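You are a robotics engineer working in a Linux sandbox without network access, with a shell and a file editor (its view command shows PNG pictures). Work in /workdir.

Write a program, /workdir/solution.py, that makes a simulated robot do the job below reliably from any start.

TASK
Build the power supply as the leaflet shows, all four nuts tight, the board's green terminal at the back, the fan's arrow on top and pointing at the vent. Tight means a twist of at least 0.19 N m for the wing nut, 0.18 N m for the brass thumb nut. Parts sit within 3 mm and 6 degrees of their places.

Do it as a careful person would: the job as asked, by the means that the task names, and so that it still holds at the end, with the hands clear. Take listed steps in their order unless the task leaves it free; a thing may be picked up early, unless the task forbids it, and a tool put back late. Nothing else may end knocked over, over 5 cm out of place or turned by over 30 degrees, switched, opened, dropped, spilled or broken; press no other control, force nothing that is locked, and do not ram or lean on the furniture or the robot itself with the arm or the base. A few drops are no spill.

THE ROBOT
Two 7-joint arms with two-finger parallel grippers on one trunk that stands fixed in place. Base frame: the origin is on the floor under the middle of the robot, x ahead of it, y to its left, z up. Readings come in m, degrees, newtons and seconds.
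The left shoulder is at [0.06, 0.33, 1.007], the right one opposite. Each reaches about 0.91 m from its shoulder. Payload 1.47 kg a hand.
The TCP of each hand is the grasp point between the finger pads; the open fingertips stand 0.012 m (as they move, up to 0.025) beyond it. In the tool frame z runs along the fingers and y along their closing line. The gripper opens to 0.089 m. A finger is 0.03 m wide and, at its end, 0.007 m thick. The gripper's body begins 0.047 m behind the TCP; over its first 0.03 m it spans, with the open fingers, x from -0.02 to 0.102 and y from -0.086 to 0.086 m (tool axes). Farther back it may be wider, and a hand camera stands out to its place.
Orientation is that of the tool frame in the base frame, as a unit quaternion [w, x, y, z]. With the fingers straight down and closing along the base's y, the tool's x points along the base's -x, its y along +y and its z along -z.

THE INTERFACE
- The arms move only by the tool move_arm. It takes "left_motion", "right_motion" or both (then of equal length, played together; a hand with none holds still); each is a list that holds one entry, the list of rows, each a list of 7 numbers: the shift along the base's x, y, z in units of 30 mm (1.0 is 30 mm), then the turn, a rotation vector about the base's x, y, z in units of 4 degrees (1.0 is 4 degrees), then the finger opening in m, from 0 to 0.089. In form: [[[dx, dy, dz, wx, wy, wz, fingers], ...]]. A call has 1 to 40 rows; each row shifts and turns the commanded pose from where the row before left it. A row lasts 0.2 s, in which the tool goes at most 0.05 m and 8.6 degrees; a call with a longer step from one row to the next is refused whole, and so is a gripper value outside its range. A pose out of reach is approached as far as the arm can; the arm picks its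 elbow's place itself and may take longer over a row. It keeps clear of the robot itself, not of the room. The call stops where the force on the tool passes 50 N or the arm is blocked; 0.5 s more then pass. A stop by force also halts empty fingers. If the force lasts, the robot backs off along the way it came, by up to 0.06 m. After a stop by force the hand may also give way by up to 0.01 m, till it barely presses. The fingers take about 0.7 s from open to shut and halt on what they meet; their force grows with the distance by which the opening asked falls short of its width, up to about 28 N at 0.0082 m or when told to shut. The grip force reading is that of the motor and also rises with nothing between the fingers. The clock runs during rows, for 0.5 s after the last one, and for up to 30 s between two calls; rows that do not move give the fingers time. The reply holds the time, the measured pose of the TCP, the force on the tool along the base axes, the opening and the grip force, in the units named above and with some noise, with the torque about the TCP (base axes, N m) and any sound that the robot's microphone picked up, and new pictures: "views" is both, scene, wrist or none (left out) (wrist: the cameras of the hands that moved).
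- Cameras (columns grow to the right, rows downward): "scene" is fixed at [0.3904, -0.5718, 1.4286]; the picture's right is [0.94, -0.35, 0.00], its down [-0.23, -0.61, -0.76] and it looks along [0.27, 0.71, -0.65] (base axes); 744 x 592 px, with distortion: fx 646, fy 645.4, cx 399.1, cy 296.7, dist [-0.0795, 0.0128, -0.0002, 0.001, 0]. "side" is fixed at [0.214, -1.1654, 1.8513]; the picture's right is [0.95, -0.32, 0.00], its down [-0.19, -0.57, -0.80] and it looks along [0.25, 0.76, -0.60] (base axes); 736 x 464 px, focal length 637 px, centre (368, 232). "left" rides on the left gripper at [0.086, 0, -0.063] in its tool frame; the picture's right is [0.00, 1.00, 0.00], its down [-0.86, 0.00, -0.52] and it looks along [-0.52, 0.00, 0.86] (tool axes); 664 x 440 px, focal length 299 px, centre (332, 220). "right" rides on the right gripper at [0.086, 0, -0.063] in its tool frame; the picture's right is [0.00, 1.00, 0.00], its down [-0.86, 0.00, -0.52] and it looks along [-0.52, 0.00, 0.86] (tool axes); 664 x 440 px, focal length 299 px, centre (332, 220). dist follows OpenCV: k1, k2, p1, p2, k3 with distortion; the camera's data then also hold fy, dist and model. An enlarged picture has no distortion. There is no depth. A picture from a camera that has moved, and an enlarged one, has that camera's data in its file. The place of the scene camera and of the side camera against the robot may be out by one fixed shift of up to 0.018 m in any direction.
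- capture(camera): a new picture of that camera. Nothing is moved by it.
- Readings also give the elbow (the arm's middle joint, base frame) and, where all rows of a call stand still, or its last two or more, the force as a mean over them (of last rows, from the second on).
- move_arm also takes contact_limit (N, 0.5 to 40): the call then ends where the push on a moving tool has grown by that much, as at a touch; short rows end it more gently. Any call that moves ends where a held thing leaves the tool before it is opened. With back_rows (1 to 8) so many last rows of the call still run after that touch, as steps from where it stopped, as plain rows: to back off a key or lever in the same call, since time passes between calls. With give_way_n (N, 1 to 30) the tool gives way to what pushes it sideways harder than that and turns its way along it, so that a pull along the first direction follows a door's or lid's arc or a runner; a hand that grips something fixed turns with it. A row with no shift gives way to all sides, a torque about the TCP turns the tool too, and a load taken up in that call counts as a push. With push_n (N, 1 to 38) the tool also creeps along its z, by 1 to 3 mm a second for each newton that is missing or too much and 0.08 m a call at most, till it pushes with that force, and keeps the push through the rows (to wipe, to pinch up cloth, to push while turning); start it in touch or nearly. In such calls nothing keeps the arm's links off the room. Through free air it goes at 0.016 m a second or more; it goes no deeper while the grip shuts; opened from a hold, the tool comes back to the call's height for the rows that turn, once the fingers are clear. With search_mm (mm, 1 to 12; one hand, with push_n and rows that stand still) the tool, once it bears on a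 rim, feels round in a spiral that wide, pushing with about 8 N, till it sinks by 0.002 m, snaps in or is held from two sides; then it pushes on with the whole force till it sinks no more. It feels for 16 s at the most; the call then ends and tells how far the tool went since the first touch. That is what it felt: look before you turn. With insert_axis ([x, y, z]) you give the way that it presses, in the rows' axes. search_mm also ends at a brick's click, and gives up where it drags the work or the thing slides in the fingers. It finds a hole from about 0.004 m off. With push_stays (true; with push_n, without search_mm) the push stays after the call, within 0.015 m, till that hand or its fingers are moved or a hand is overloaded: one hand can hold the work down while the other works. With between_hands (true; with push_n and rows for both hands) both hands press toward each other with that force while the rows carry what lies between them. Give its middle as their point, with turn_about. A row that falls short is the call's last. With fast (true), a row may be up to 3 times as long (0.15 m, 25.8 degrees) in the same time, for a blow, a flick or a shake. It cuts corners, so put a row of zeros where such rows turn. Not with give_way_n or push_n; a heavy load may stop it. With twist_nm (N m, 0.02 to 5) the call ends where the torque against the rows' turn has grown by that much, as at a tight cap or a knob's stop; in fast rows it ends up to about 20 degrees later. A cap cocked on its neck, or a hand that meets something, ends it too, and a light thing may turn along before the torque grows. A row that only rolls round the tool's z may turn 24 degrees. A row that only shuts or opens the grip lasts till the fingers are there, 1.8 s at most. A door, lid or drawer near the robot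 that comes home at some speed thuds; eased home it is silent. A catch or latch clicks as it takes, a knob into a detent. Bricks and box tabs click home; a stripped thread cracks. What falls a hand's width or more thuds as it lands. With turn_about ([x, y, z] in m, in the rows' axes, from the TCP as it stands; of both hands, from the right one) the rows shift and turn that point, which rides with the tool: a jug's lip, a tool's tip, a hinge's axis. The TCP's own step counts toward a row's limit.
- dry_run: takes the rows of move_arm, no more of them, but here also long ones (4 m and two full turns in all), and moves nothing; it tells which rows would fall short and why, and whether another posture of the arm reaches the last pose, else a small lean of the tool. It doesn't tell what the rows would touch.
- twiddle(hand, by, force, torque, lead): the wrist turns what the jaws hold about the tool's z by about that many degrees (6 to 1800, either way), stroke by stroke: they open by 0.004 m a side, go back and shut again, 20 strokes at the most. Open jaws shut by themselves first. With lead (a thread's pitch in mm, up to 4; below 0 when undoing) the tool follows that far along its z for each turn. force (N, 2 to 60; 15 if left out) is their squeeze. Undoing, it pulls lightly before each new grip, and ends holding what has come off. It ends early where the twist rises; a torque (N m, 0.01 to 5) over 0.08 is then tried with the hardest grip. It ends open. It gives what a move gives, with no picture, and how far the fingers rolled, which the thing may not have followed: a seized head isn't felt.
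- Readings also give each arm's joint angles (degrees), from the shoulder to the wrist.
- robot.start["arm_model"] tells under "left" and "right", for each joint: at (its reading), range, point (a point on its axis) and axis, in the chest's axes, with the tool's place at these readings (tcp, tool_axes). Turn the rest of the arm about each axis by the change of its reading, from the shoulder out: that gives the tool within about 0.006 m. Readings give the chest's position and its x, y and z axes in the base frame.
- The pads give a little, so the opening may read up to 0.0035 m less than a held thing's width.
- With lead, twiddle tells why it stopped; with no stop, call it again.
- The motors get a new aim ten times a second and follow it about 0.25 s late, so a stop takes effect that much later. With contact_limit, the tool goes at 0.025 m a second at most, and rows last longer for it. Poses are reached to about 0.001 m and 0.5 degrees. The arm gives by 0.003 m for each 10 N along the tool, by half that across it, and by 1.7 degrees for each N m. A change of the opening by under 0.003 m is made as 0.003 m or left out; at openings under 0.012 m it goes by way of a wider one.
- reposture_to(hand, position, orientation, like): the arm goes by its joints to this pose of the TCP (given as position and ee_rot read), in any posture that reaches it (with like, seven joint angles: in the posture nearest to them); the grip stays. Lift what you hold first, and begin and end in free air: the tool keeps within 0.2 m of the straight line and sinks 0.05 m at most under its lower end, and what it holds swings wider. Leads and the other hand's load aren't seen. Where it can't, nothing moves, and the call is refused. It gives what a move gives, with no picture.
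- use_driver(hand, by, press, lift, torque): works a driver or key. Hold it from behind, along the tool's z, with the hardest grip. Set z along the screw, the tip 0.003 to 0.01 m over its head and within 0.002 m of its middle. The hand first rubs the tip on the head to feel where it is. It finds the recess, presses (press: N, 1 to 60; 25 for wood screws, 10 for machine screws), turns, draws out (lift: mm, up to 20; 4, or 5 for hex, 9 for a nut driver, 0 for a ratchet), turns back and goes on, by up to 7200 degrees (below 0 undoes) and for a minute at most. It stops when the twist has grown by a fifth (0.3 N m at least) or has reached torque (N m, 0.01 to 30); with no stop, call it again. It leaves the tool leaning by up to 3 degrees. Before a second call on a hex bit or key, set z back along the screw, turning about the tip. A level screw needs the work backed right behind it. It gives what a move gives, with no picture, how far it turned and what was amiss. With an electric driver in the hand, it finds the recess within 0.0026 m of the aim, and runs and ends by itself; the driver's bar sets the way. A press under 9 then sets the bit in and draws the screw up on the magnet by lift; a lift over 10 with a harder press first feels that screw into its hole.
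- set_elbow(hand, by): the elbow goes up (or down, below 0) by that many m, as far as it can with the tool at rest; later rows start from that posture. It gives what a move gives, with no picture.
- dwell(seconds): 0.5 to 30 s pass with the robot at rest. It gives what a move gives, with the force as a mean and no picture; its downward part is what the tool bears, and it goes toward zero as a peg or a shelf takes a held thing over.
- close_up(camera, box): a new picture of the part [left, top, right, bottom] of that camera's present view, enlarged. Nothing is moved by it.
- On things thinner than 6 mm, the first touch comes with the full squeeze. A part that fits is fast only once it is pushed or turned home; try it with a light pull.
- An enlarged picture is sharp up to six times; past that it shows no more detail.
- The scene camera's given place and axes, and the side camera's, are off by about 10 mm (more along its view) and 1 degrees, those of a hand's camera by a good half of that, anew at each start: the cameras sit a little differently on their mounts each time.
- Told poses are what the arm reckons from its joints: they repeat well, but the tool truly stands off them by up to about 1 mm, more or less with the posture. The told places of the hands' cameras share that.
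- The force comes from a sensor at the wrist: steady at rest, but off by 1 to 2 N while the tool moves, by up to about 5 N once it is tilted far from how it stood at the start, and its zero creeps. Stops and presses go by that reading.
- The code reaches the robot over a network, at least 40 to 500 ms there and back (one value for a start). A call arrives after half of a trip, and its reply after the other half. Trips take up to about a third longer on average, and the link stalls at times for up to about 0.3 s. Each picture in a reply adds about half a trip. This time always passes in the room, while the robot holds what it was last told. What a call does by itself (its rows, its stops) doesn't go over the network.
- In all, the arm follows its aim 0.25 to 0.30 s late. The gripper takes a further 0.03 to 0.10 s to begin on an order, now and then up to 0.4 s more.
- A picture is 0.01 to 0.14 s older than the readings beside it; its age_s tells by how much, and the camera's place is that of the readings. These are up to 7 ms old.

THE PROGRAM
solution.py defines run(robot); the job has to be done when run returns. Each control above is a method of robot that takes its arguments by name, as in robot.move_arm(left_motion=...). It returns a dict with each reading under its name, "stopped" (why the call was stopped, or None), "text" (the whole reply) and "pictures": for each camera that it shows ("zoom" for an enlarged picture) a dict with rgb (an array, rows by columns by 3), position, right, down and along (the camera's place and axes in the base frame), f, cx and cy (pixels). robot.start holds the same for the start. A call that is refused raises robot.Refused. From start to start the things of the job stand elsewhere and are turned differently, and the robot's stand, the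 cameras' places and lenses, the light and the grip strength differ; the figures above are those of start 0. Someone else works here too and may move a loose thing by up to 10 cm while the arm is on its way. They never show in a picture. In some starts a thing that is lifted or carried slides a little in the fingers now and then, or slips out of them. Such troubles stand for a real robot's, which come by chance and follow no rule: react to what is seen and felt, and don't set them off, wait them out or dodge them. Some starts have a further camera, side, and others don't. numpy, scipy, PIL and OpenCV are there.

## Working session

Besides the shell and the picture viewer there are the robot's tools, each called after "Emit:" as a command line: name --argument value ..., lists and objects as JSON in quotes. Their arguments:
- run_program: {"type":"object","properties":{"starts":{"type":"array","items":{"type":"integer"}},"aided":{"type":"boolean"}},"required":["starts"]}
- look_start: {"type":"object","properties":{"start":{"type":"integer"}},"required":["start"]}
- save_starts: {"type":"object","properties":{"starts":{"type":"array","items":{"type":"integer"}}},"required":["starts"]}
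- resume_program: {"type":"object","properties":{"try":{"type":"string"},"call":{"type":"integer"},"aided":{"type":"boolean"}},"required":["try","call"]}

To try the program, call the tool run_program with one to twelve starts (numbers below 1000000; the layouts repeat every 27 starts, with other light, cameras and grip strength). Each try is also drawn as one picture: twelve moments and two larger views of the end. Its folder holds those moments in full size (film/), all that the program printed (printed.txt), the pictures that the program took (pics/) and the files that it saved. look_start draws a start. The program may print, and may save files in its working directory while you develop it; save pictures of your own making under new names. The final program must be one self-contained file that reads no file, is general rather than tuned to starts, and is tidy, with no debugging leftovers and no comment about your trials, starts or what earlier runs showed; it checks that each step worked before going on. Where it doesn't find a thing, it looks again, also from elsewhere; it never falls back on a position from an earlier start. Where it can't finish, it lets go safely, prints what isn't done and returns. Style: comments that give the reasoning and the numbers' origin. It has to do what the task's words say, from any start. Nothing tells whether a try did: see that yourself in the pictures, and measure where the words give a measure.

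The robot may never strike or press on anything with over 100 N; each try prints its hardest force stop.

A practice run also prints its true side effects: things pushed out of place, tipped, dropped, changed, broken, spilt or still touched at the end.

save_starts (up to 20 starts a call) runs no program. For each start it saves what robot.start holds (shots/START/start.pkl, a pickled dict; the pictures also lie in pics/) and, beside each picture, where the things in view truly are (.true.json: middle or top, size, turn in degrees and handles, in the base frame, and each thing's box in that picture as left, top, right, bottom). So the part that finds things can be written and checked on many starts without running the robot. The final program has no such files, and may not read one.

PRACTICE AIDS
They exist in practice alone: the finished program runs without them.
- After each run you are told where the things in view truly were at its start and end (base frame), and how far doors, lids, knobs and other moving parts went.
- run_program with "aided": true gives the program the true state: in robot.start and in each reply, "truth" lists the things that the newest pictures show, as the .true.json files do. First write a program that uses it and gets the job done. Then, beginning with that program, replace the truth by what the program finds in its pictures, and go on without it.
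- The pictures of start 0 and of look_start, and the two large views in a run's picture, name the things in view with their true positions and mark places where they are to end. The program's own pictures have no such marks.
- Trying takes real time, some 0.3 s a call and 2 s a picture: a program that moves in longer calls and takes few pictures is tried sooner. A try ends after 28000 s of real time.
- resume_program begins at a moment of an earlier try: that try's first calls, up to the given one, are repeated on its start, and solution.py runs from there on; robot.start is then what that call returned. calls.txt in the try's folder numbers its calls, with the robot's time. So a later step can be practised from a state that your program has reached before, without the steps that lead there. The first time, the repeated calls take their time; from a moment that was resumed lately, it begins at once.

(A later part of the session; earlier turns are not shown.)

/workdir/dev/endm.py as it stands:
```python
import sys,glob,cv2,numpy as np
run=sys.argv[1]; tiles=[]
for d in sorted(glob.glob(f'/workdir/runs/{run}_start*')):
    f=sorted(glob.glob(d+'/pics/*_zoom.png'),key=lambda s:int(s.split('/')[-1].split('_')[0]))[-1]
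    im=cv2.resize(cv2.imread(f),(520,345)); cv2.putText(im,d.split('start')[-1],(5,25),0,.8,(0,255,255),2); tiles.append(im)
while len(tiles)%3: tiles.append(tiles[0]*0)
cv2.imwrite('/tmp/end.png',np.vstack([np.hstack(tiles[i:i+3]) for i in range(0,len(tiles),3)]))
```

```bash
cd /workdir && sed -n 1155,1310p solution.py; sed -n 1640,1700p solution.py; sed -n 1800,1860p solution.py; cp solution.py dev/final_v3.py; python -c "import solution"
```

```text
    tips, rest = hand_points(width, opening)
    return np.concatenate([np.maximum(relief.intrusion(tips, some, margin) + 0.2, relief.intrusion(rest, some, 10) + 4)
                           for some in np.array_split(tools, 1 + len(tools) // 500)])


class Stop:
    """Poses, all equally good, at which a part is taken or left; the tool may stay higher than that by give.

    spin: how far the hand has to be able to turn on from there. misses: poses of the tool whose grip has failed.
    """

    def __init__(self, poses, relief, give=0.6, taking=False, final=False, cost=0.0, spin=0, gap=GAP, misses=()):
        self.poses, self.relief, self.give, self.gap = poses, relief, give, gap
        self.taking, self.final, self.cost, self.spin, self.misses = taking, final, cost, spin, misses

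    def table(self, arm, grips):
        """The cost of each pose with each grip, and by how much the tool has to stay higher."""
        tools = (self.poses[:, None] @ grips.tool).reshape(-1, 4, 4)
        costs, lifts = strain(arm, tools, self.taking or self.final), np.zeros(len(tools))
        if self.taking and norm(arm.aim[:2, 3] - self.poses[0, :2, 3]) < 90:
            # A hand that already hovers here has had a close look, so stay with it and its attitude.
            costs -= 1.5 * np.clip(1 - norm(turn_of(inv(arm.aim) @ tools), axis=1) / 40, 0, 1)
        if self.taking:
            # Only upright fingers bring their rubber down to the ground, where a loose pinch often lies.
            leaning = np.clip(abs(tools[:, 2, :2]) * (10, 30) - 1, 0, 5).sum(1)
            costs += np.tile(~grips.firm, len(self.poses)) * leaning
        for miss in self.misses:
            costs += 4 * (angle_between(miss[2, :3], tools[:, 2, :3]) < 7)
        widths = np.tile(np.ceil(grips.width), len(self.poses))
        for width in np.unique(widths[np.isfinite(costs)]):
            some, opening = np.flatnonzero(np.isfinite(costs) & (widths == width)), min(width + 2 * self.gap, OPEN)
            lifts[some] = lift_needed(self.relief, tools[some], width, opening)
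            costs[some] += np.where(lifts[some] > self.give, np.inf, 0.15 * np.maximum(lifts[some] + 1, 0))
            # A near miss is allowed, but room to spare is better.
            some = some[lifts[some] <= self.give]
            wide = lift_needed(self.relief, tools[some], width, opening, 4)
            costs[some] += np.clip(wide - np.maximum(lifts[some], 0), 0, 6) / 4
        return costs.reshape(len(self.poses), -1), lifts.reshape(len(self.poses), -1).clip(0)

    def best(self, arm, grips):
        """For each grip: its least cost here, and the part's pose that gives that cost."""
        costs, lifts = self.table(arm, grips)
        costs = np.max([np.roll(costs, i, axis=0) for i in range(1 + self.spin // 15)], axis=0)
        best, each = costs.argmin(0), np.arange(len(grips))
        poses = self.poses[best]
        poses[:, 2, 3] += lifts[best, each]
        return np.where(grips.firm | (not self.final), costs[best, each] + self.cost, np.inf), poses


def best_move(arms, grips, source, targets):
    """The cheapest way to take a part at the source and leave it at one of the targets."""
    best = SimpleNamespace(cost=np.inf)
    for arm in arms:
        costs, poses = source.best(arm, grips)
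        costs += grips.cost
        for target in sorted(targets, key=lambda stop: stop.cost):
            index = np.flatnonzero(costs + target.cost < best.cost)
            index = index[np.argsort(costs[index])[:1200]]
            if len(index):
                totals, ends = target.best(arm, grips[index])
                totals += costs[index]
                if totals.min() < best.cost:
                    i, end = index[totals.argmin()], ends[totals.argmin()]
                    best = SimpleNamespace(cost=totals.min(), arm=arm, grip=grips[[i]], tool=poses[i] @ grips.tool[i],
                                           gap=source.gap, target=target, end=end)
    return best


def free_spots(bench, relief, arms):
    """Up to three places on the mat with room round them, those within easy reach of both arms first."""
    spots = placed(bench.pose, box(range(-360, 361, 15), range(-170, 81, 15), (MAT_Z - FLOOR_Z,)))
    spots[:, 2] = MAT_Z
    columns, rows = relief.cells(spots).T
    room = cv2.distanceTransform(np.uint8(relief.maps[0] < MAT_Z + 2), cv2.DIST_L2, 3)[rows, columns]
    merit = np.minimum(room, 80) - 0.1 * np.max([norm(spots - arm.shoulder, axis=1) for arm in arms], axis=0)
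    merit[room < 42] = -np.inf
    for _ in range(3):
        if np.isfinite(merit.max()):
            yield (spot := spots[merit.argmax()])
            merit[norm(spots - spot, axis=1) < 150] = -np.inf


def resting_stops(arms, kind, spot, relief, rests, onward):
    """The stops for leaving a part at the spot in one of these rests, each with the cost of going on from there."""
    for attitude in kind.all_round(rests, 30):
        taken = Stop(kind.alike(standing(kind.shape, attitude, spot)), relief, taking=True)
        # Each further move is a further chance of a mishap.
        cost = best_move(arms, kind.grips, taken, onward).cost + 2
        # Each way of letting go: toward where the part leans, by how much, from how high, and at what risk.
        ways = [(0, 0, 3, 0)]
        if attitude[2, 2] > 0.99 and kind.lean:
            for heading in (0, 180) if kind.fold else range(0, 360, 30):
                ways += [(heading, kind.lean, 3, kind.lean / 25), (heading, 1.4 * kind.lean, 7, 8)]
        for heading, lean, give, risk in ways * bool(np.isfinite(cost)):
            leaning = attitude @ frame(turn=heading * Z) @ frame(turn=(0, lean, 0)) @ frame(turn=-heading * Z)
            yield Stop(kind.alike(standing(kind.shape, leaning, spot)), relief, give, cost=cost + risk)


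def plan_assembly(bench, arms, part, seat):
    """The next move that brings the part toward its seat, with the cost of the whole way."""
    kind, relief = part.kind, bench.relief(bench.bodies(without=part))
    source = Stop(kind.alike(part.pose), relief, taking=True, misses=bench.misses)
    goal = Stop(kind.alike(seat), relief, kind.drop, final=True)
    if kind.thread:
        # A nut comes tight up to 45 degrees past the angle at which it was put on, so the hand must reach that too.
        goal = Stop(seat @ frame(kind.thread * Z) @ ALL_TURNS, relief, 0, final=True, spin=FIRST_TURN + 15)
    best = best_move(arms, kind.grips, source, [goal] if part.certain else [])
    if best.cost < 9 or all(np.isinf(source.best(arm, kind.grips)[0]).all() for arm in arms):
        return best
    # Stand it up on the mat and take it anew. One that is far from upright has to lie on its side first.
    for spot in free_spots(bench, relief, arms):
        stops = list(resting_stops(arms, kind, spot, relief, kind.rests[:1], [goal]))
        best = min(best, best_move(arms, kind.grips, source, stops), key=lambda move: move.cost)
        if np.isinf(best.cost) and not kind.reversible and (part.pose[2, 2] < -0.4 or kind is FAN):
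            stops = list(resting_stops(arms, kind, spot, relief, kind.rests[1:3], stops))
            best = best_move(arms, kind.grips, source, stops)
        if np.isfinite(best.cost):
            break
    return best


def plan_clearing(bench, arms, part):
    """A move that takes the part out of a tight place by any pinch at all, and leaves it as it lies on free mat."""
    relief, attitude = bench.relief(bench.bodies(without=part)), frame(turn=turn_of(part.pose))
    closings = [inv(attitude) @ frame(turn=(0, 0, heading)) @ frame(turn=(slant, 0, 0))
                for heading in range(0, 360, 10) for slant in (-24, -12, 0, 12, 24)]
    grips = grips_of([loose_pinch(part.shape, closing, range(-15, 75, 10)) for closing in closings],
                     (-8, -4, -2, 0, 1, 2, 3, 4.5, 6.5, 9), (-15, -13, -11.5, -10, -7, 0, 7, 10, 12, 14))
    grips = np.concatenate([grips, part.kind.grips]).view(np.recarray)
    # If free mat has not helped, let it go atilt, so that it may come to lie in some other way.
    attitudes = ALL_TURNS[::2] @ attitude @ frame(turn=(0, 25 * part.cleared, 0))
    stops = [Stop(np.array([standing(part.shape, attitude, spot) for attitude in attitudes]), relief, 5, cost=rank)
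             for rank, spot in enumerate(free_spots(bench, relief, arms))]
    # Failing a square pinch, the jaws come in askew and the part turns to suit them; failing that, barely open.
    askews = ([(0, 0, 0), (0, 5, 0), (0, -5, 0)], [(12, 5, 0), (-12, 5, 0), (0, 5, 12), (0, 5, -12)],
              [(22, 0, 0), (-22, 0, 0)])
    best = SimpleNamespace(cost=np.inf)
    for rank, (gap, skews) in enumerate(itertools.product((GAP, 1.5), askews)):
        source = Stop(part.pose[None], relief, taking=True, cost=rank, gap=gap, misses=bench.misses)
        for skew in skews:
            askew = grips.copy()
            askew.tool = grips.tool @ turned_about((0, 0, 20), skew)
            best = min(best, best_move(arms, askew, source, stops), key=lambda move: move.cost)
        if best.cost < 14:
            break
    return best


def plan(bench, arms, part, seat):
    """The next move for this part: toward its seat, else out of a tight place, else a neighbour out of its way."""
    move = plan_assembly(bench, arms, part, seat)
    move.part = part
    near = [other for other in bench.loose if not other.raised and (other is part or not other.cleared)
            and norm(other.middle - part.middle) < other.shape.radius + part.shape.radius + 45]
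    for other in sorted(near, key=lambda other: norm(other.middle - part.middle)):
        detour = 40 if other.cleared else 14
        return (arm.pose - goal)[:3, 3] @ way

    def withdraw(self, arm, opening):
        """Lets go and draws the hand up, to where it can open fully and look."""
        arm.grip(opening)
        arm.shift(way_out(arm.aim) * 20, step=7)
        arm.glide(self.hover(arm, arm.aim, 20), rest=1)
        arm.grip(OPEN)

    def take(self, move):
        arm, part, width = move.arm, move.part, move.grip.width[0]
        opening, way = min(width + 2 * move.gap, OPEN), way_out(move.tool)
        arm.glide(frame(way * (arm.aim - move.tool)[2, 3] / way[2]) @ move.tool, opening, rest=3)
        # The fingertips have to brush the ground for a loose pinch, and to press on it for a part that lies flat.
        flat = bool(np.ptp(placed(part.pose, part.shape.points)[:, 2]) < 6) and not part.raised
        deeper = 2.5 if flat else 0 if move.grip.firm[0] else 1
        # The ground can be met up to 4 mm sooner than reckoned; an earlier touch is one on top of something.
        landed = self.lower(arm, frame(-deeper * way) @ move.tool, way, 6) - deeper < 5
        if landed:
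            # Jaws that arrive at full speed jump over a thin edge.
            arm.play([arm.aim] * (2 + 2 * flat), [width + 2.5] * (2 * flat) + [0, 0])
        # The pads give by up to 3.5 mm; in a loose pinch the part may swivel till a thin place is held.
        least = width - 5 if move.grip.firm[0] else 2
        if not (landed and least < arm.width < width + 4):
            self.bench.misses.append(move.tool)
            part.cleared = False
            self.withdraw(arm, opening)
            raise Trouble(f'the fingers missed the {part.kind.name}')
        self.bench.loose.remove(part)
        # The shutting jaws have centred the part between them; the rest of the arm's error stays in the grip.
        move.grip.tool[0] = move.grip.tool[0] @ frame((inv(move.tool) @ arm.pose)[:3, 3] * (1, 0, 1))
        arm.shift(way * 15, step=4)

    def check_hold(self, move):
        """Raises Trouble if the part has left the fingers."""
        arm = move.arm
        if arm.width < 2:
            self.bench.lost.append((move.part.kind, np.r_[arm.pose[:2, 3], MAT_Z]))
            arm.grip(OPEN)
            raise Trouble(f'the {move.part.kind.name} slipped out of the fingers')

    def carry(self, move, pose):
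        """Brings the held part over this pose, low enough for a good look."""
        load = placed(inv(move.grip.tool[0]), move.part.shape.points)
        try:
            self.cross(move.arm, self.hover(move.arm, pose @ move.grip.tool[0], 12, load), load)
        finally:
            self.check_hold(move)

    def sight(self, move):
        """Measures how the part is held and where the chassis is. Returns the tool pose for setting the part down."""
        arm, kind = move.arm, move.part.kind
        expected = inv(move.grip.tool[0])
        close, = arm.look((placed(arm.pose @ expected, kind.shape.middle), kind.shape.radius + 25))
        held = grip_seen(close, kind, expected)
        if held is not None:
            move.grip.tool[0] = inv(held)
        elif move.target.final:
            return None
        if move.target.final:
            close.screens += [*self.bench.screens(), (kind.shape, close.tool @ held)]
                trial.rate(view)
            best = max(trials, key=lambda trial: trial.share)
            *aside, best.height = best.middle - middle
            # An empty seat confirms a third of the outline at most, a disc that hangs over it far more.
            confirmed = best.share > (0.7 if kind is DISC else 0.43)
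            if confirmed and norm(aside) < 2.5 and abs(best.height) < kind.thread + 2.5:
                return best
        if best.share > 0.8:
            # It is stuck, and will have to be taken again.
            bench.add(best)
        return None

    def fit_part(self, kind, spot):
        """Gets one part of this kind onto its seat and returns it."""
        for _ in range(24):
            move = None
            with attempt():
                if not (part := self.search(kind)):
                    break
                move = self.approach(part, spot)
                self.transfer(move, spot)
            # Even a part that slipped out may have landed on its seat, and a mishap may have shifted the chassis.
            with attempt():
                if move and move.target.final and (part := self.seated(kind, spot)):
                    self.bench.fitted.append(part)
                    self.bench.lost, self.bench.misses = [], []
                    return part
        raise Trouble(f'no {kind.name} could be brought to its place')


# ---------------------------------------------------------------------------
# Screwing the nuts down.
# ---------------------------------------------------------------------------

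# The task asks for 0.18 and 0.19 N m, and a reading is good to 0.02. A full grip slips on a thumb nut at 0.2 to 0.3.
SLIGHT_TWIST, ENOUGH_TWIST, FULL_TWIST = 0.08, 0.21, 0.3


class Spanner:
    """A hand that turns one nut in strokes. Angles count clockwise from the start of a stroke."""

    def __init__(self, strokes, nut, axis):
        self.arm, self.tool, self.length = strokes.arm, strokes.tool, strokes.length
        self.kind, self.axis, self.opening = nut.kind, axis, strokes.width + 2 * nut.kind.sweep
        self.angle, self.height = strokes.angle if nut.kind.fold else 0, nut.height

    def pose(self, angle):
        return frame(Z * max(self.height, 0)) @ turned_about(self.axis, -angle * Z) @ self.tool

    def arc(self, by, pitch):
        """Rows that turn by this much. One that only rolls the tool may turn 24 degrees, any other 8.6."""
        rolling = self.tool[2, 2] < -0.9999 and norm(self.tool[:2, 3] - self.axis[:2]) < 1
        count = 1 + int(abs(by) / (23 if rolling else 8.4))
        for _ in range(count):
            self.angle += by / count
            self.height -= pitch * by / count / 360
            yield self.pose(self.angle)

    def turn(self, by, **limits):
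        """Turns the nut and follows it down its thread, whose pitch is 1 mm."""
        halfway = self.angle + by / 2
```

Emit:
run_program --starts '[1027,1028,1029,1030,1031,1032,1033,1034,1035,1036]' --aided false

```text
start 1027: the program ran to its end; ended at 1506 s after 870 calls; force stops 0; side effects: none; picture: runs/028_start1027/film.png
truly, at the start (base frame, m): rubber pad middle [0.581, 0.143, 0.764], turned -94.0 degrees; ring transformer middle [0.635, 0.343, 0.763], turned -39.0 degrees; steel clamp disc middle [0.671, 0.137, 0.764], turned -94.0 degrees; rubber pad middle [0.587, 0.242, 0.764], turned -94.0 degrees; ring transformer middle [0.797, 0.331, 0.764], turned -86.0 degrees; steel clamp disc middle [0.677, 0.237, 0.764], turned -94.0 degrees; nylon spacer middle [0.523, 0.024, 0.759], turned 167.0 degrees; nylon spacer middle [0.593, -0.305, 0.759], turned -81.0 degrees; nylon spacer middle [0.558, -0.215, 0.759], turned -14.0 degrees; nylon spacer middle [0.505, -0.299, 0.759], turned -27.0 degrees; rectifier board middle [0.699, -0.295, 0.78], turned -94.0 degrees; cooling fan middle [0.697, -0.371, 0.782], turned 108.0 degrees; wing nut middle [0.559, -0.009, 0.759], turned -112.0 degrees; wing nut middle [0.511, -0.035, 0.759], turned -10.0 degrees; brass thumb nut middle [0.48, -0.181, 0.752], turned 88.0 degrees; brass thumb nut middle [0.472, -0.254, 0.752], turned -96.0 degrees
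truly, at the end (base frame, m): rubber pad middle [0.705, 0.02, 0.761], turned -139.0 degrees; ring transformer middle [0.699, -0.058, 0.779], turned 170.0 degrees; steel clamp disc middle [0.704, 0.02, 0.796], turned -115.0 degrees; rubber pad middle [0.699, -0.058, 0.761], turned -117.0 degrees; ring transformer middle [0.704, 0.02, 0.779], turned 134.0 degrees; steel clamp disc middle [0.7, -0.057, 0.796], turned -123.0 degrees; nylon spacer middle [0.742, -0.115, 0.767], turned -142.0 degrees; nylon spacer middle [0.65, -0.109, 0.767], turned 6.0 degrees; nylon spacer middle [0.738, -0.167, 0.767], turned 70.0 degrees; nylon spacer middle [0.646, -0.16, 0.767], turned 12.0 degrees; rectifier board middle [0.694, -0.138, 0.79], turned -94.0 degrees; cooling fan middle [0.69, -0.207, 0.79], turned -94.0 degrees; wing nut middle [0.704, 0.02, 0.806], turned 24.0 degrees; wing nut middle [0.699, -0.058, 0.806], turned 24.0 degrees; brass thumb nut middle [0.738, -0.167, 0.783], turned 140.0 degrees; brass thumb nut middle [0.65, -0.109, 0.783], turned -51.0 degrees
A thumb nut is tightened to 0.30 N m.
A thumb nut is tightened to 0.28 N m.
A wing nut is tightened to 0.32 N m.
A wing nut is tightened to 0.30 N m.
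The power supply is built.

start 1028: the program ran to its end; ended at 2362 s after 1263 calls; force stops 0; side effects: none; picture: runs/028_start1028/film.png
truly, at the start (base frame, m): rubber pad middle [0.507, 0.207, 0.764], turned -87.0 degrees; ring transformer middle [0.589, 0.41, 0.765], turned 27.0 degrees; steel clamp disc middle [0.597, 0.212, 0.764], turned -87.0 degrees; rubber pad middle [0.501, 0.306, 0.764], turned -87.0 degrees; ring transformer middle [0.728, 0.208, 0.768], turned -118.0 degrees; steel clamp disc middle [0.591, 0.312, 0.764], turned -87.0 degrees; nylon spacer middle [0.664, -0.293, 0.759], turned 33.0 degrees; nylon spacer middle [0.452, -0.363, 0.747], turned 146.0 degrees; nylon spacer middle [0.768, -0.32, 0.759], turned -146.0 degrees; nylon spacer middle [0.541, -0.178, 0.759], turned 135.0 degrees; rectifier board middle [0.677, -0.214, 0.78], turned -87.0 degrees; cooling fan middle [0.708, -0.344, 0.782], turned 158.0 degrees; wing nut middle [0.519, 0.136, 0.759], turned 130.0 degrees; wing nut middle [0.453, 0.115, 0.759], turned -106.0 degrees; brass thumb nut middle [0.439, -0.049, 0.747], turned 51.0 degrees; brass thumb nut middle [0.516, -0.123, 0.759], turned -136.0 degrees
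truly, at the end (base frame, m): rubber pad middle [0.643, 0.099, 0.761], turned -77.0 degrees; ring transformer middle [0.647, 0.022, 0.779], turned -102.0 degrees; steel clamp disc middle [0.643, 0.099, 0.796], turned -84.0 degrees; rubber pad middle [0.647, 0.022, 0.761], turned -173.0 degrees; ring transformer middle [0.643, 0.099, 0.779], turned -148.0 degrees; steel clamp disc middle [0.648, 0.022, 0.796], turned -121.0 degrees; nylon spacer middle [0.699, -0.082, 0.767], turned -1.0 degrees; nylon spacer middle [0.607, -0.086, 0.767], turned -23.0 degrees; nylon spacer middle [0.696, -0.029, 0.767], turned -141.0 degrees; nylon spacer middle [0.604, -0.034, 0.767], turned -174.0 degrees; rectifier board middle [0.652, -0.058, 0.79], turned -88.0 degrees; cooling fan middle [0.655, -0.127, 0.79], turned -87.0 degrees; wing nut middle [0.643, 0.1, 0.806], turned 166.0 degrees; wing nut middle [0.647, 0.022, 0.806], turned 145.0 degrees; brass thumb nut middle [0.604, -0.035, 0.783], turned 73.0 degrees; brass thumb nut middle [0.699, -0.082, 0.783], turned -179.0 degrees
A setback: the spacer slipped out of the fingers.
A setback: the spacer slipped out of the fingers.
A setback: the fingers missed the spacer.
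A setback: the spacer slipped out of the fingers.
A setback: there is no way to take the spacer.
A setback: there is no way to take the spacer.
A setback: there is no way to take the spacer.
A setback: there is no way to take the spacer.
A setback: there is no way to take the spacer.
A setback: the fingers missed the spacer.
A setback: the thumb nut slipped out of the fingers.
A thumb nut is tightened to 0.27 N m.
A thumb nut is tightened to 0.30 N m.
A wing nut is tightened to 0.32 N m.
A wing nut is tightened to 0.34 N m.
A setback: the fan slipped out of the fingers.
The power supply is built.

start 1029: the program ran to its end; ended at 6180 s after 2329 calls; force stops 0; side effects: ps fan on the floor; picture: runs/028_start1029/film.png
truly, at the start (base frame, m): rubber pad middle [0.586, 0.326, 0.764], turned -90.0 degrees; ring transformer middle [0.806, 0.313, 0.768], turned -46.0 degrees; steel clamp disc middle [0.676, 0.325, 0.764], turned -90.0 degrees; rubber pad middle [0.586, 0.426, 0.764], turned -90.0 degrees; ring transformer middle [0.795, 0.52, 0.765], turned -93.0 degrees; steel clamp disc middle [0.676, 0.425, 0.764], turned -90.0 degrees; nylon spacer middle [0.567, 0.212, 0.759], turned 127.0 degrees; nylon spacer middle [0.554, -0.062, 0.759], turned 48.0 degrees; nylon spacer middle [0.519, -0.069, 0.759], turned 9.0 degrees; nylon spacer middle [0.502, -0.134, 0.747], turned -177.0 degrees; rectifier board middle [0.729, -0.105, 0.78], turned -90.0 degrees; cooling fan middle [0.867, -0.195, 0.75], turned -101.0 degrees; wing nut middle [0.503, 0.193, 0.749], turned -176.0 degrees; wing nut middle [0.602, 0.168, 0.759], turned 83.0 degrees; brass thumb nut middle [0.539, 0.087, 0.759], turned 126.0 degrees; brass thumb nut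 middle [0.601, 0.067, 0.759], turned 8.0 degrees
truly, at the end (base frame, m): rubber pad middle [0.713, 0.212, 0.761], turned -144.0 degrees; ring transformer middle [0.714, 0.212, 0.779], turned -93.0 degrees; steel clamp disc middle [0.714, 0.212, 0.796], turned -101.0 degrees; rubber pad middle [0.713, 0.134, 0.761], turned -172.0 degrees; ring transformer middle [0.713, 0.133, 0.779], turned 153.0 degrees; steel clamp disc middle [0.713, 0.134, 0.796], turned -102.0 degrees; nylon spacer middle [0.758, 0.079, 0.767], turned 144.0 degrees; nylon spacer middle [0.667, 0.08, 0.767], turned -5.0 degrees; nylon spacer middle [0.666, 0.029, 0.767], turned -32.0 degrees; nylon spacer middle [0.758, 0.027, 0.767], turned 167.0 degrees; rectifier board middle [0.712, 0.053, 0.79], turned -90.0 degrees; wing nut middle [0.713, 0.134, 0.806], turned 158.0 degrees; wing nut middle [0.714, 0.212, 0.806], turned 173.0 degrees; brass thumb nut middle [0.666, 0.08, 0.783], turned 148.0 degrees; brass thumb nut middle [0.758, 0.027, 0.783], turned -21.0 degrees
A thumb nut is tightened to 0.32 N m.
A thumb nut is tightened to 0.27 N m.
A setback: the wing nut slipped out of the fingers.
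A wing nut is tightened to 0.33 N m.
A setback: the fingers missed the wing nut.
A wing nut is tightened to 0.31 N m.
A setback: the fan slipped out of the fingers.
A setback: the fan is not where it was.
A setback: the fan is not where it was.
A setback: the fan is not where it was.
A setback: the fan is not where it was.
A setback: the fan is not where it was.
A setback: the fan is not where it was.
A setback: the fan is not where it was.
A setback: the fan is not where it was.
A setback: the fan is not where it was.
A setback: the fan is not where it was.
Giving up: no fan could be brought to its place.
Not done: fan.

start 1030: the program ran to its end; ended at 1819 s after 978 calls; force stops 0; side effects: none; picture: runs/028_start1030/film.png
truly, at the start (base frame, m): rubber pad middle [0.574, 0.34, 0.764], turned -85.0 degrees; ring transformer middle [0.805, 0.397, 0.768], turned 173.0 degrees; steel clamp disc middle [0.664, 0.347, 0.764], turned -85.0 degrees; rubber pad middle [0.566, 0.44, 0.764], turned -85.0 degrees; ring transformer middle [0.675, 0.551, 0.764], turned 65.0 degrees; steel clamp disc middle [0.656, 0.447, 0.764], turned -85.0 degrees; nylon spacer middle [0.56, 0.217, 0.759], turned 112.0 degrees; nylon spacer middle [0.627, 0.055, 0.759], turned 4.0 degrees; nylon spacer middle [0.828, 0.089, 0.759], turned -144.0 degrees; nylon spacer middle [0.643, -0.185, 0.759], turned 129.0 degrees; rectifier board middle [0.753, -0.077, 0.78], turned -85.0 degrees; cooling fan middle [0.821, -0.191, 0.782], turned 29.0 degrees; wing nut middle [0.51, 0.202, 0.749], turned 55.0 degrees; wing nut middle [0.606, 0.184, 0.759], turned -31.0 degrees; brass thumb nut middle [0.546, 0.107, 0.759], turned -68.0 degrees; brass thumb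 nut middle [0.56, -0.056, 0.759], turned 42.0 degrees
truly, at the end (base frame, m): rubber pad middle [0.713, 0.236, 0.761], turned -114.0 degrees; ring transformer middle [0.714, 0.235, 0.779], turned 123.0 degrees; steel clamp disc middle [0.714, 0.236, 0.796], turned -81.0 degrees; rubber pad middle [0.719, 0.158, 0.761], turned -150.0 degrees; ring transformer middle [0.719, 0.159, 0.779], turned -76.0 degrees; steel clamp disc middle [0.72, 0.158, 0.796], turned -102.0 degrees; nylon spacer middle [0.769, 0.108, 0.767], turned 143.0 degrees; nylon spacer middle [0.773, 0.057, 0.767], turned -5.0 degrees; nylon spacer middle [0.678, 0.1, 0.767], turned 180.0 degrees; nylon spacer middle [0.682, 0.049, 0.767], turned 165.0 degrees; rectifier board middle [0.726, 0.079, 0.79], turned -86.0 degrees; cooling fan middle [0.731, 0.009, 0.79], turned -85.0 degrees; wing nut middle [0.719, 0.158, 0.806], turned -167.0 degrees; wing nut middle [0.713, 0.236, 0.806], turned 177.0 degrees; brass thumb nut middle [0.774, 0.056, 0.783], turned -17.0 degrees; brass thumb nut middle [0.678, 0.101, 0.783], turned 72.0 degrees
A thumb nut is tightened to 0.30 N m.
A thumb nut is tightened to 0.23 N m.
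A wing nut is tightened to 0.32 N m.
A setback: the fingers missed the wing nut.
A wing nut is tightened to 0.31 N m.
The power supply is built.

start 1031: the program ran to its end; ended at 1777 s after 1038 calls; force stops 0; side effects: none; picture: runs/028_start1031/film.png
truly, at the start (base frame, m): rubber pad middle [0.592, 0.33, 0.764], turned -86.0 degrees; ring transformer middle [0.754, 0.362, 0.768], turned 91.0 degrees; steel clamp disc middle [0.681, 0.336, 0.764], turned -86.0 degrees; rubber pad middle [0.585, 0.43, 0.764], turned -86.0 degrees; ring transformer middle [0.806, 0.479, 0.768], turned -113.0 degrees; steel clamp disc middle [0.674, 0.436, 0.764], turned -86.0 degrees; nylon spacer middle [0.613, -0.271, 0.759], turned -86.0 degrees; nylon spacer middle [0.568, -0.133, 0.759], turned 139.0 degrees; nylon spacer middle [0.834, -0.193, 0.759], turned -106.0 degrees; nylon spacer middle [0.658, -0.09, 0.759], turned 68.0 degrees; rectifier board middle [0.766, -0.089, 0.78], turned -86.0 degrees; cooling fan middle [0.764, -0.24, 0.782], turned 69.0 degrees; wing nut middle [0.519, 0.281, 0.749], turned 80.0 degrees; wing nut middle [0.522, 0.143, 0.748], turned 48.0 degrees; brass thumb nut middle [0.543, 0.094, 0.759], turned -50.0 degrees; brass thumb nut middle [0.544, 0.027, 0.759], turned -169.0 degrees
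truly, at the end (base frame, m): rubber pad middle [0.729, 0.223, 0.761], turned -144.0 degrees; ring transformer middle [0.729, 0.224, 0.779], turned 20.0 degrees; steel clamp disc middle [0.729, 0.224, 0.796], turned -108.0 degrees; rubber pad middle [0.735, 0.146, 0.761], turned -159.0 degrees; ring transformer middle [0.733, 0.146, 0.779], turned 179.0 degrees; steel clamp disc middle [0.735, 0.147, 0.796], turned -122.0 degrees; nylon spacer middle [0.695, 0.038, 0.767], turned -39.0 degrees; nylon spacer middle [0.692, 0.089, 0.767], turned -119.0 degrees; nylon spacer middle [0.787, 0.044, 0.767], turned 53.0 degrees; rectifier board middle [0.74, 0.067, 0.79], turned -86.0 degrees; cooling fan middle [0.745, -0.004, 0.79], turned -86.0 degrees; wing nut middle [0.734, 0.146, 0.806], turned 168.0 degrees; wing nut middle [0.729, 0.224, 0.806], turned 163.0 degrees; brass thumb nut middle [0.787, 0.044, 0.783], turned 10.0 degrees; brass thumb nut middle [0.692, 0.089, 0.783], turned -173.0 degrees
A setback: the spacer is not where it was.
A thumb nut is tightened to 0.34 N m.
A thumb nut is tightened to 0.28 N m.
A setback: the wing nut slipped out of the fingers.
A wing nut is tightened to 0.32 N m.
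A wing nut is tightened to 0.31 N m.
The power supply is built.

start 1032: the program ran to its end; ended at 1610 s after 933 calls; force stops 0; side effects: none; picture: runs/028_start1032/film.png
truly, at the start (base frame, m): rubber pad middle [0.499, 0.463, 0.764], turned -77.0 degrees; ring transformer middle [0.679, 0.516, 0.768], turned 95.0 degrees; steel clamp disc middle [0.587, 0.482, 0.764], turned -77.0 degrees; rubber pad middle [0.478, 0.56, 0.764], turned -77.0 degrees; ring transformer middle [0.718, 0.636, 0.765], turned -171.0 degrees; steel clamp disc middle [0.566, 0.58, 0.764], turned -77.0 degrees; nylon spacer middle [0.681, -0.098, 0.759], turned 166.0 degrees; nylon spacer middle [0.502, 0.225, 0.759], turned -158.0 degrees; nylon spacer middle [0.504, 0.051, 0.746], turned -79.0 degrees; nylon spacer middle [0.667, -0.035, 0.759], turned -50.0 degrees; rectifier board middle [0.734, 0.074, 0.78], turned -77.0 degrees; cooling fan middle [0.789, 0.004, 0.782], turned 153.0 degrees; wing nut middle [0.459, 0.367, 0.759], turned 21.0 degrees; wing nut middle [0.493, 0.3, 0.759], turned -67.0 degrees; brass thumb nut middle [0.574, 0.2, 0.759], turned -145.0 degrees; brass thumb nut middle [0.575, 0.11, 0.759], turned -173.0 degrees
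truly, at the end (base frame, m): rubber pad middle [0.651, 0.379, 0.761], turned -112.0 degrees; ring transformer middle [0.651, 0.378, 0.779], turned 41.0 degrees; steel clamp disc middle [0.652, 0.378, 0.796], turned -83.0 degrees; rubber pad middle [0.668, 0.302, 0.761], turned -125.0 degrees; ring transformer middle [0.668, 0.302, 0.779], turned 132.0 degrees; steel clamp disc middle [0.669, 0.302, 0.796], turned -99.0 degrees; nylon spacer middle [0.646, 0.189, 0.767], turned 162.0 degrees; nylon spacer middle [0.736, 0.208, 0.767], turned 173.0 degrees; nylon spacer middle [0.724, 0.26, 0.767], turned -125.0 degrees; nylon spacer middle [0.635, 0.24, 0.767], turned -75.0 degrees; rectifier board middle [0.685, 0.225, 0.79], turned -78.0 degrees; cooling fan middle [0.7, 0.155, 0.79], turned -78.0 degrees; wing nut middle [0.668, 0.302, 0.806], turned -167.0 degrees; wing nut middle [0.651, 0.378, 0.806], turned -142.0 degrees; brass thumb nut middle [0.735, 0.209, 0.783], turned -159.0 degrees; brass thumb nut middle [0.634, 0.24, 0.783], turned -151.0 degrees
A thumb nut is tightened to 0.25 N m.
A setback: the fingers missed the thumb nut.
A setback: the thumb nut is not where it was.
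A thumb nut is tightened to 0.23 N m.
A wing nut is tightened to 0.33 N m.
A wing nut is tightened to 0.34 N m.
The power supply is built.

start 1033: the program ran to its end; ended at 1824 s after 1010 calls; force stops 0; side effects: none; picture: runs/028_start1033/film.png
truly, at the start (base frame, m): rubber pad middle [0.447, 0.467, 0.764], turned -75.0 degrees; ring transformer middle [0.626, 0.514, 0.768], turned -75.0 degrees; steel clamp disc middle [0.534, 0.49, 0.764], turned -75.0 degrees; rubber pad middle [0.422, 0.564, 0.764], turned -75.0 degrees; ring transformer middle [0.501, 0.67, 0.768], turned 75.0 degrees; steel clamp disc middle [0.509, 0.587, 0.764], turned -75.0 degrees; nylon spacer middle [0.796, 0.126, 0.746], turned 113.0 degrees; nylon spacer middle [0.723, -0.104, 0.747], turned 0.0 degrees; nylon spacer middle [0.548, -0.04, 0.759], turned 169.0 degrees; nylon spacer middle [0.621, 0.06, 0.759], turned -155.0 degrees; rectifier board middle [0.695, 0.087, 0.78], turned -75.0 degrees; cooling fan middle [0.754, 0.022, 0.782], turned 162.0 degrees; wing nut middle [0.431, 0.379, 0.759], turned -71.0 degrees; wing nut middle [0.487, 0.293, 0.759], turned 3.0 degrees; brass thumb nut middle [0.431, 0.198, 0.752], turned -75.0 degrees; brass thumb nut middle [0.512, 0.121, 0.759], turned 108.0 degrees
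truly, at the end (base frame, m): rubber pad middle [0.602, 0.388, 0.761], turned -76.0 degrees; ring transformer middle [0.602, 0.388, 0.779], turned -124.0 degrees; steel clamp disc middle [0.602, 0.388, 0.796], turned -42.0 degrees; rubber pad middle [0.622, 0.312, 0.761], turned 172.0 degrees; ring transformer middle [0.621, 0.312, 0.779], turned -8.0 degrees; steel clamp disc middle [0.623, 0.313, 0.796], turned -110.0 degrees; nylon spacer middle [0.68, 0.272, 0.767], turned 100.0 degrees; nylon spacer middle [0.604, 0.198, 0.767], turned -105.0 degrees; nylon spacer middle [0.591, 0.249, 0.767], turned 146.0 degrees; rectifier board middle [0.643, 0.235, 0.79], turned -75.0 degrees; cooling fan middle [0.661, 0.168, 0.79], turned -75.0 degrees; wing nut middle [0.622, 0.312, 0.806], turned -173.0 degrees; wing nut middle [0.602, 0.388, 0.806], turned 169.0 degrees; brass thumb nut middle [0.591, 0.248, 0.783], turned -178.0 degrees; brass thumb nut middle [0.693, 0.222, 0.783], turned 111.0 degrees; green job board middle [0.583, 0.28, 0.752], turned -75.0 degrees
A setback: the spacer is not where it was.
A setback: there is no way to take the spacer.
A setback: the spacer is not where it was.
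A setback: the fingers missed the spacer.
A thumb nut is tightened to 0.27 N m.
A thumb nut is tightened to 0.31 N m.
A wing nut is tightened to 0.36 N m.
A wing nut is tightened to 0.31 N m.
The power supply is built.

start 1034: the program ran to its end; ended at 1587 s after 858 calls; force stops 0; side effects: none; picture: runs/028_start1034/film.png
truly, at the start (base frame, m): rubber pad middle [0.561, 0.205, 0.764], turned -92.0 degrees; ring transformer middle [0.521, 0.4, 0.766], turned -1.0 degrees; steel clamp disc middle [0.651, 0.202, 0.764], turned -92.0 degrees; rubber pad middle [0.565, 0.305, 0.764], turned -92.0 degrees; ring transformer middle [0.771, 0.345, 0.768], turned 169.0 degrees; steel clamp disc middle [0.655, 0.302, 0.764], turned -92.0 degrees; nylon spacer middle [0.79, -0.025, 0.759], turned 95.0 degrees; nylon spacer middle [0.51, -0.384, 0.759], turned 131.0 degrees; nylon spacer middle [0.436, -0.375, 0.747], turned -58.0 degrees; nylon spacer middle [0.576, -0.125, 0.759], turned 41.0 degrees; rectifier board middle [0.691, -0.23, 0.78], turned -92.0 degrees; cooling fan middle [0.666, -0.382, 0.782], turned 31.0 degrees; wing nut middle [0.576, 0.101, 0.759], turned 116.0 degrees; wing nut middle [0.503, 0.032, 0.759], turned -96.0 degrees; brass thumb nut middle [0.558, -0.059, 0.759], turned -76.0 degrees; brass thumb nut middle [0.513, -0.162, 0.759], turned -172.0 degrees
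truly, at the end (base frame, m): rubber pad middle [0.687, 0.085, 0.761], turned -114.0 degrees; ring transformer middle [0.685, 0.009, 0.779], turned -157.0 degrees; steel clamp disc middle [0.687, 0.085, 0.796], turned -142.0 degrees; rubber pad middle [0.685, 0.008, 0.761], turned 178.0 degrees; ring transformer middle [0.687, 0.085, 0.779], turned 97.0 degrees; steel clamp disc middle [0.686, 0.008, 0.796], turned -122.0 degrees; nylon spacer middle [0.637, -0.044, 0.767], turned 151.0 degrees; nylon spacer middle [0.73, -0.047, 0.767], turned 170.0 degrees; nylon spacer middle [0.636, -0.096, 0.767], turned -5.0 degrees; nylon spacer middle [0.728, -0.099, 0.767], turned 3.0 degrees; rectifier board middle [0.683, -0.072, 0.79], turned -91.0 degrees; cooling fan middle [0.681, -0.141, 0.79], turned -92.0 degrees; wing nut middle [0.687, 0.086, 0.806], turned 159.0 degrees; wing nut middle [0.685, 0.008, 0.806], turned 27.0 degrees; brass thumb nut middle [0.728, -0.099, 0.783], turned -86.0 degrees; brass thumb nut middle [0.637, -0.045, 0.783], turned -153.0 degrees
A thumb nut is tightened to 0.27 N m.
A thumb nut is tightened to 0.22 N m.
A wing nut is tightened to 0.31 N m.
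A wing nut is tightened to 0.31 N m.
The power supply is built.

start 1035: the program ran to its end; ended at 1524 s after 831 calls; force stops 0; side effects: none; picture: runs/028_start1035/film.png
truly, at the start (base frame, m): rubber pad middle [0.508, 0.219, 0.764], turned -88.0 degrees; ring transformer middle [0.693, 0.224, 0.768], turned -88.0 degrees; steel clamp disc middle [0.598, 0.222, 0.764], turned -88.0 degrees; rubber pad middle [0.505, 0.319, 0.764], turned -88.0 degrees; ring transformer middle [0.555, 0.421, 0.764], turned 58.0 degrees; steel clamp disc middle [0.595, 0.321, 0.764], turned -88.0 degrees; nylon spacer middle [0.463, -0.344, 0.759], turned 61.0 degrees; nylon spacer middle [0.491, -0.139, 0.759], turned -37.0 degrees; nylon spacer middle [0.482, -0.219, 0.759], turned 42.0 degrees; nylon spacer middle [0.627, -0.381, 0.759], turned -171.0 degrees; rectifier board middle [0.665, -0.207, 0.78], turned -88.0 degrees; cooling fan middle [0.632, -0.328, 0.782], turned -29.0 degrees; wing nut middle [0.432, 0.112, 0.75], turned -11.0 degrees; wing nut middle [0.502, 0.059, 0.761], turned 2.0 degrees; brass thumb nut middle [0.482, -0.027, 0.759], turned 137.0 degrees; brass thumb nut middle [0.433, -0.141, 0.747], turned -50.0 degrees
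truly, at the end (base frame, m): rubber pad middle [0.641, 0.108, 0.761], turned -87.0 degrees; ring transformer middle [0.641, 0.108, 0.779], turned -138.0 degrees; steel clamp disc middle [0.64, 0.108, 0.796], turned -123.0 degrees; rubber pad middle [0.642, 0.03, 0.761], turned 177.0 degrees; ring transformer middle [0.642, 0.029, 0.779], turned -97.0 degrees; steel clamp disc middle [0.642, 0.029, 0.796], turned -129.0 degrees; nylon spacer middle [0.69, -0.075, 0.767], turned -168.0 degrees; nylon spacer middle [0.597, -0.024, 0.767], turned 35.0 degrees; nylon spacer middle [0.689, -0.024, 0.767], turned 2.0 degrees; nylon spacer middle [0.598, -0.076, 0.767], turned -165.0 degrees; rectifier board middle [0.644, -0.05, 0.79], turned -89.0 degrees; cooling fan middle [0.646, -0.12, 0.79], turned -89.0 degrees; wing nut middle [0.642, 0.03, 0.806], turned 162.0 degrees; wing nut middle [0.64, 0.108, 0.806], turned -5.0 degrees; brass thumb nut middle [0.69, -0.075, 0.783], turned 135.0 degrees; brass thumb nut middle [0.597, -0.025, 0.783], turned -33.0 degrees
A setback: the spacer is not where it was.
A thumb nut is tightened to 0.28 N m.
A thumb nut is tightened to 0.26 N m.
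A wing nut is tightened to 0.36 N m.
A wing nut is tightened to 0.31 N m.
The power supply is built.

start 1036: the program ran to its end; ended at 2166 s after 1217 calls; force stops 1, the hardest at 50 N; side effects: none; picture: runs/028_start1036/film.png
truly, at the start (base frame, m): rubber pad middle [0.496, 0.296, 0.764], turned -87.0 degrees; ring transformer middle [0.58, 0.498, 0.765], turned -97.0 degrees; steel clamp disc middle [0.586, 0.301, 0.764], turned -87.0 degrees; rubber pad middle [0.49, 0.395, 0.764], turned -87.0 degrees; ring transformer middle [0.495, 0.498, 0.764], turned 104.0 degrees; steel clamp disc middle [0.58, 0.401, 0.764], turned -87.0 degrees; nylon spacer middle [0.691, -0.224, 0.759], turned 1.0 degrees; nylon spacer middle [0.563, -0.103, 0.759], turned -65.0 degrees; nylon spacer middle [0.507, -0.085, 0.759], turned -49.0 degrees; nylon spacer middle [0.502, -0.24, 0.759], turned -114.0 degrees; rectifier board middle [0.667, -0.125, 0.78], turned -87.0 degrees; cooling fan middle [0.652, -0.358, 0.75], turned 104.0 degrees; wing nut middle [0.432, 0.223, 0.759], turned 39.0 degrees; wing nut middle [0.425, 0.12, 0.747], turned 96.0 degrees; brass thumb nut middle [0.434, 0.012, 0.751], turned -66.0 degrees; brass thumb nut middle [0.493, -0.007, 0.759], turned -46.0 degrees
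truly, at the end (base frame, m): rubber pad middle [0.632, 0.191, 0.761], turned -158.0 degrees; ring transformer middle [0.632, 0.191, 0.779], turned 107.0 degrees; steel clamp disc middle [0.632, 0.189, 0.796], turned -110.0 degrees; rubber pad middle [0.636, 0.112, 0.761], turned 162.0 degrees; ring transformer middle [0.637, 0.112, 0.779], turned -45.0 degrees; steel clamp disc middle [0.637, 0.112, 0.796], turned -149.0 degrees; nylon spacer middle [0.686, 0.062, 0.767], turned -7.0 degrees; nylon spacer middle [0.689, 0.009, 0.767], turned -56.0 degrees; nylon spacer middle [0.594, 0.056, 0.767], turned -43.0 degrees; nylon spacer middle [0.597, 0.004, 0.767], turned -69.0 degrees; rectifier board middle [0.642, 0.033, 0.79], turned -87.0 degrees; cooling fan middle [0.645, -0.038, 0.79], turned -87.0 degrees; wing nut middle [0.637, 0.112, 0.806], turned -35.0 degrees; wing nut middle [0.632, 0.19, 0.806], turned 161.0 degrees; brass thumb nut middle [0.594, 0.056, 0.783], turned -82.0 degrees; brass thumb nut middle [0.689, 0.009, 0.783], turned -24.0 degrees
A thumb nut is tightened to 0.30 N m.
A thumb nut is tightened to 0.31 N m.
A setback: the fingers missed the wing nut.
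A setback: the fingers missed the wing nut.
A setback: the fingers missed the wing nut.
A wing nut is tightened to 0.31 N m.
A setback: the wing nut is not where it was.
A wing nut is tightened to 0.33 N m.
The power supply is built.
```

```bash
cd /workdir && cmp solution.py dev/final_v3.py && python dev/endm.py 027 && cp /tmp/end.png /tmp/end27.png; python dev/endm.py 028 && cp /tmp/end.png /tmp/end28.png; cat dev/sheet.py; for s in 1031 1033; do ls runs/028_start$s/pics | wc -l; python dev/sheet.py 028_start$s 105 400 '[lr]*' && cp /tmp/sheet.png /tmp/sheet$s.png; done
```

```text
import sys,glob,cv2,numpy as np
d,a,b=sys.argv[1],int(sys.argv[2]),int(sys.argv[3]); pat=sys.argv[4] if len(sys.argv)>4 else '*'
n=lambda s:int(s.split('/')[-1].split('_')[0])
fs=[f for f in sorted(glob.glob(f'/workdir/runs/{d}/pics/*_{pat}.png'),key=n) if a<=n(f)<=b]
cols=max(1,int(np.ceil(np.sqrt(len(fs))))); w=1600//cols; w=min(w,664); h=w*2//3; tiles=[]
for f in fs:
    im=cv2.resize(cv2.imread(f),(w,h),interpolation=cv2.INTER_AREA); cv2.putText(im,str(n(f)),(3,16),0,.55,(0,255,255),2); tiles.append(im)
while len(tiles)%cols: tiles.append(tiles[0]*0)
cv2.imwrite('/tmp/sheet.png',np.vstack([np.hstack(tiles[i:i+cols]) for i in range(0,len(tiles),cols)]))
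330
470
```

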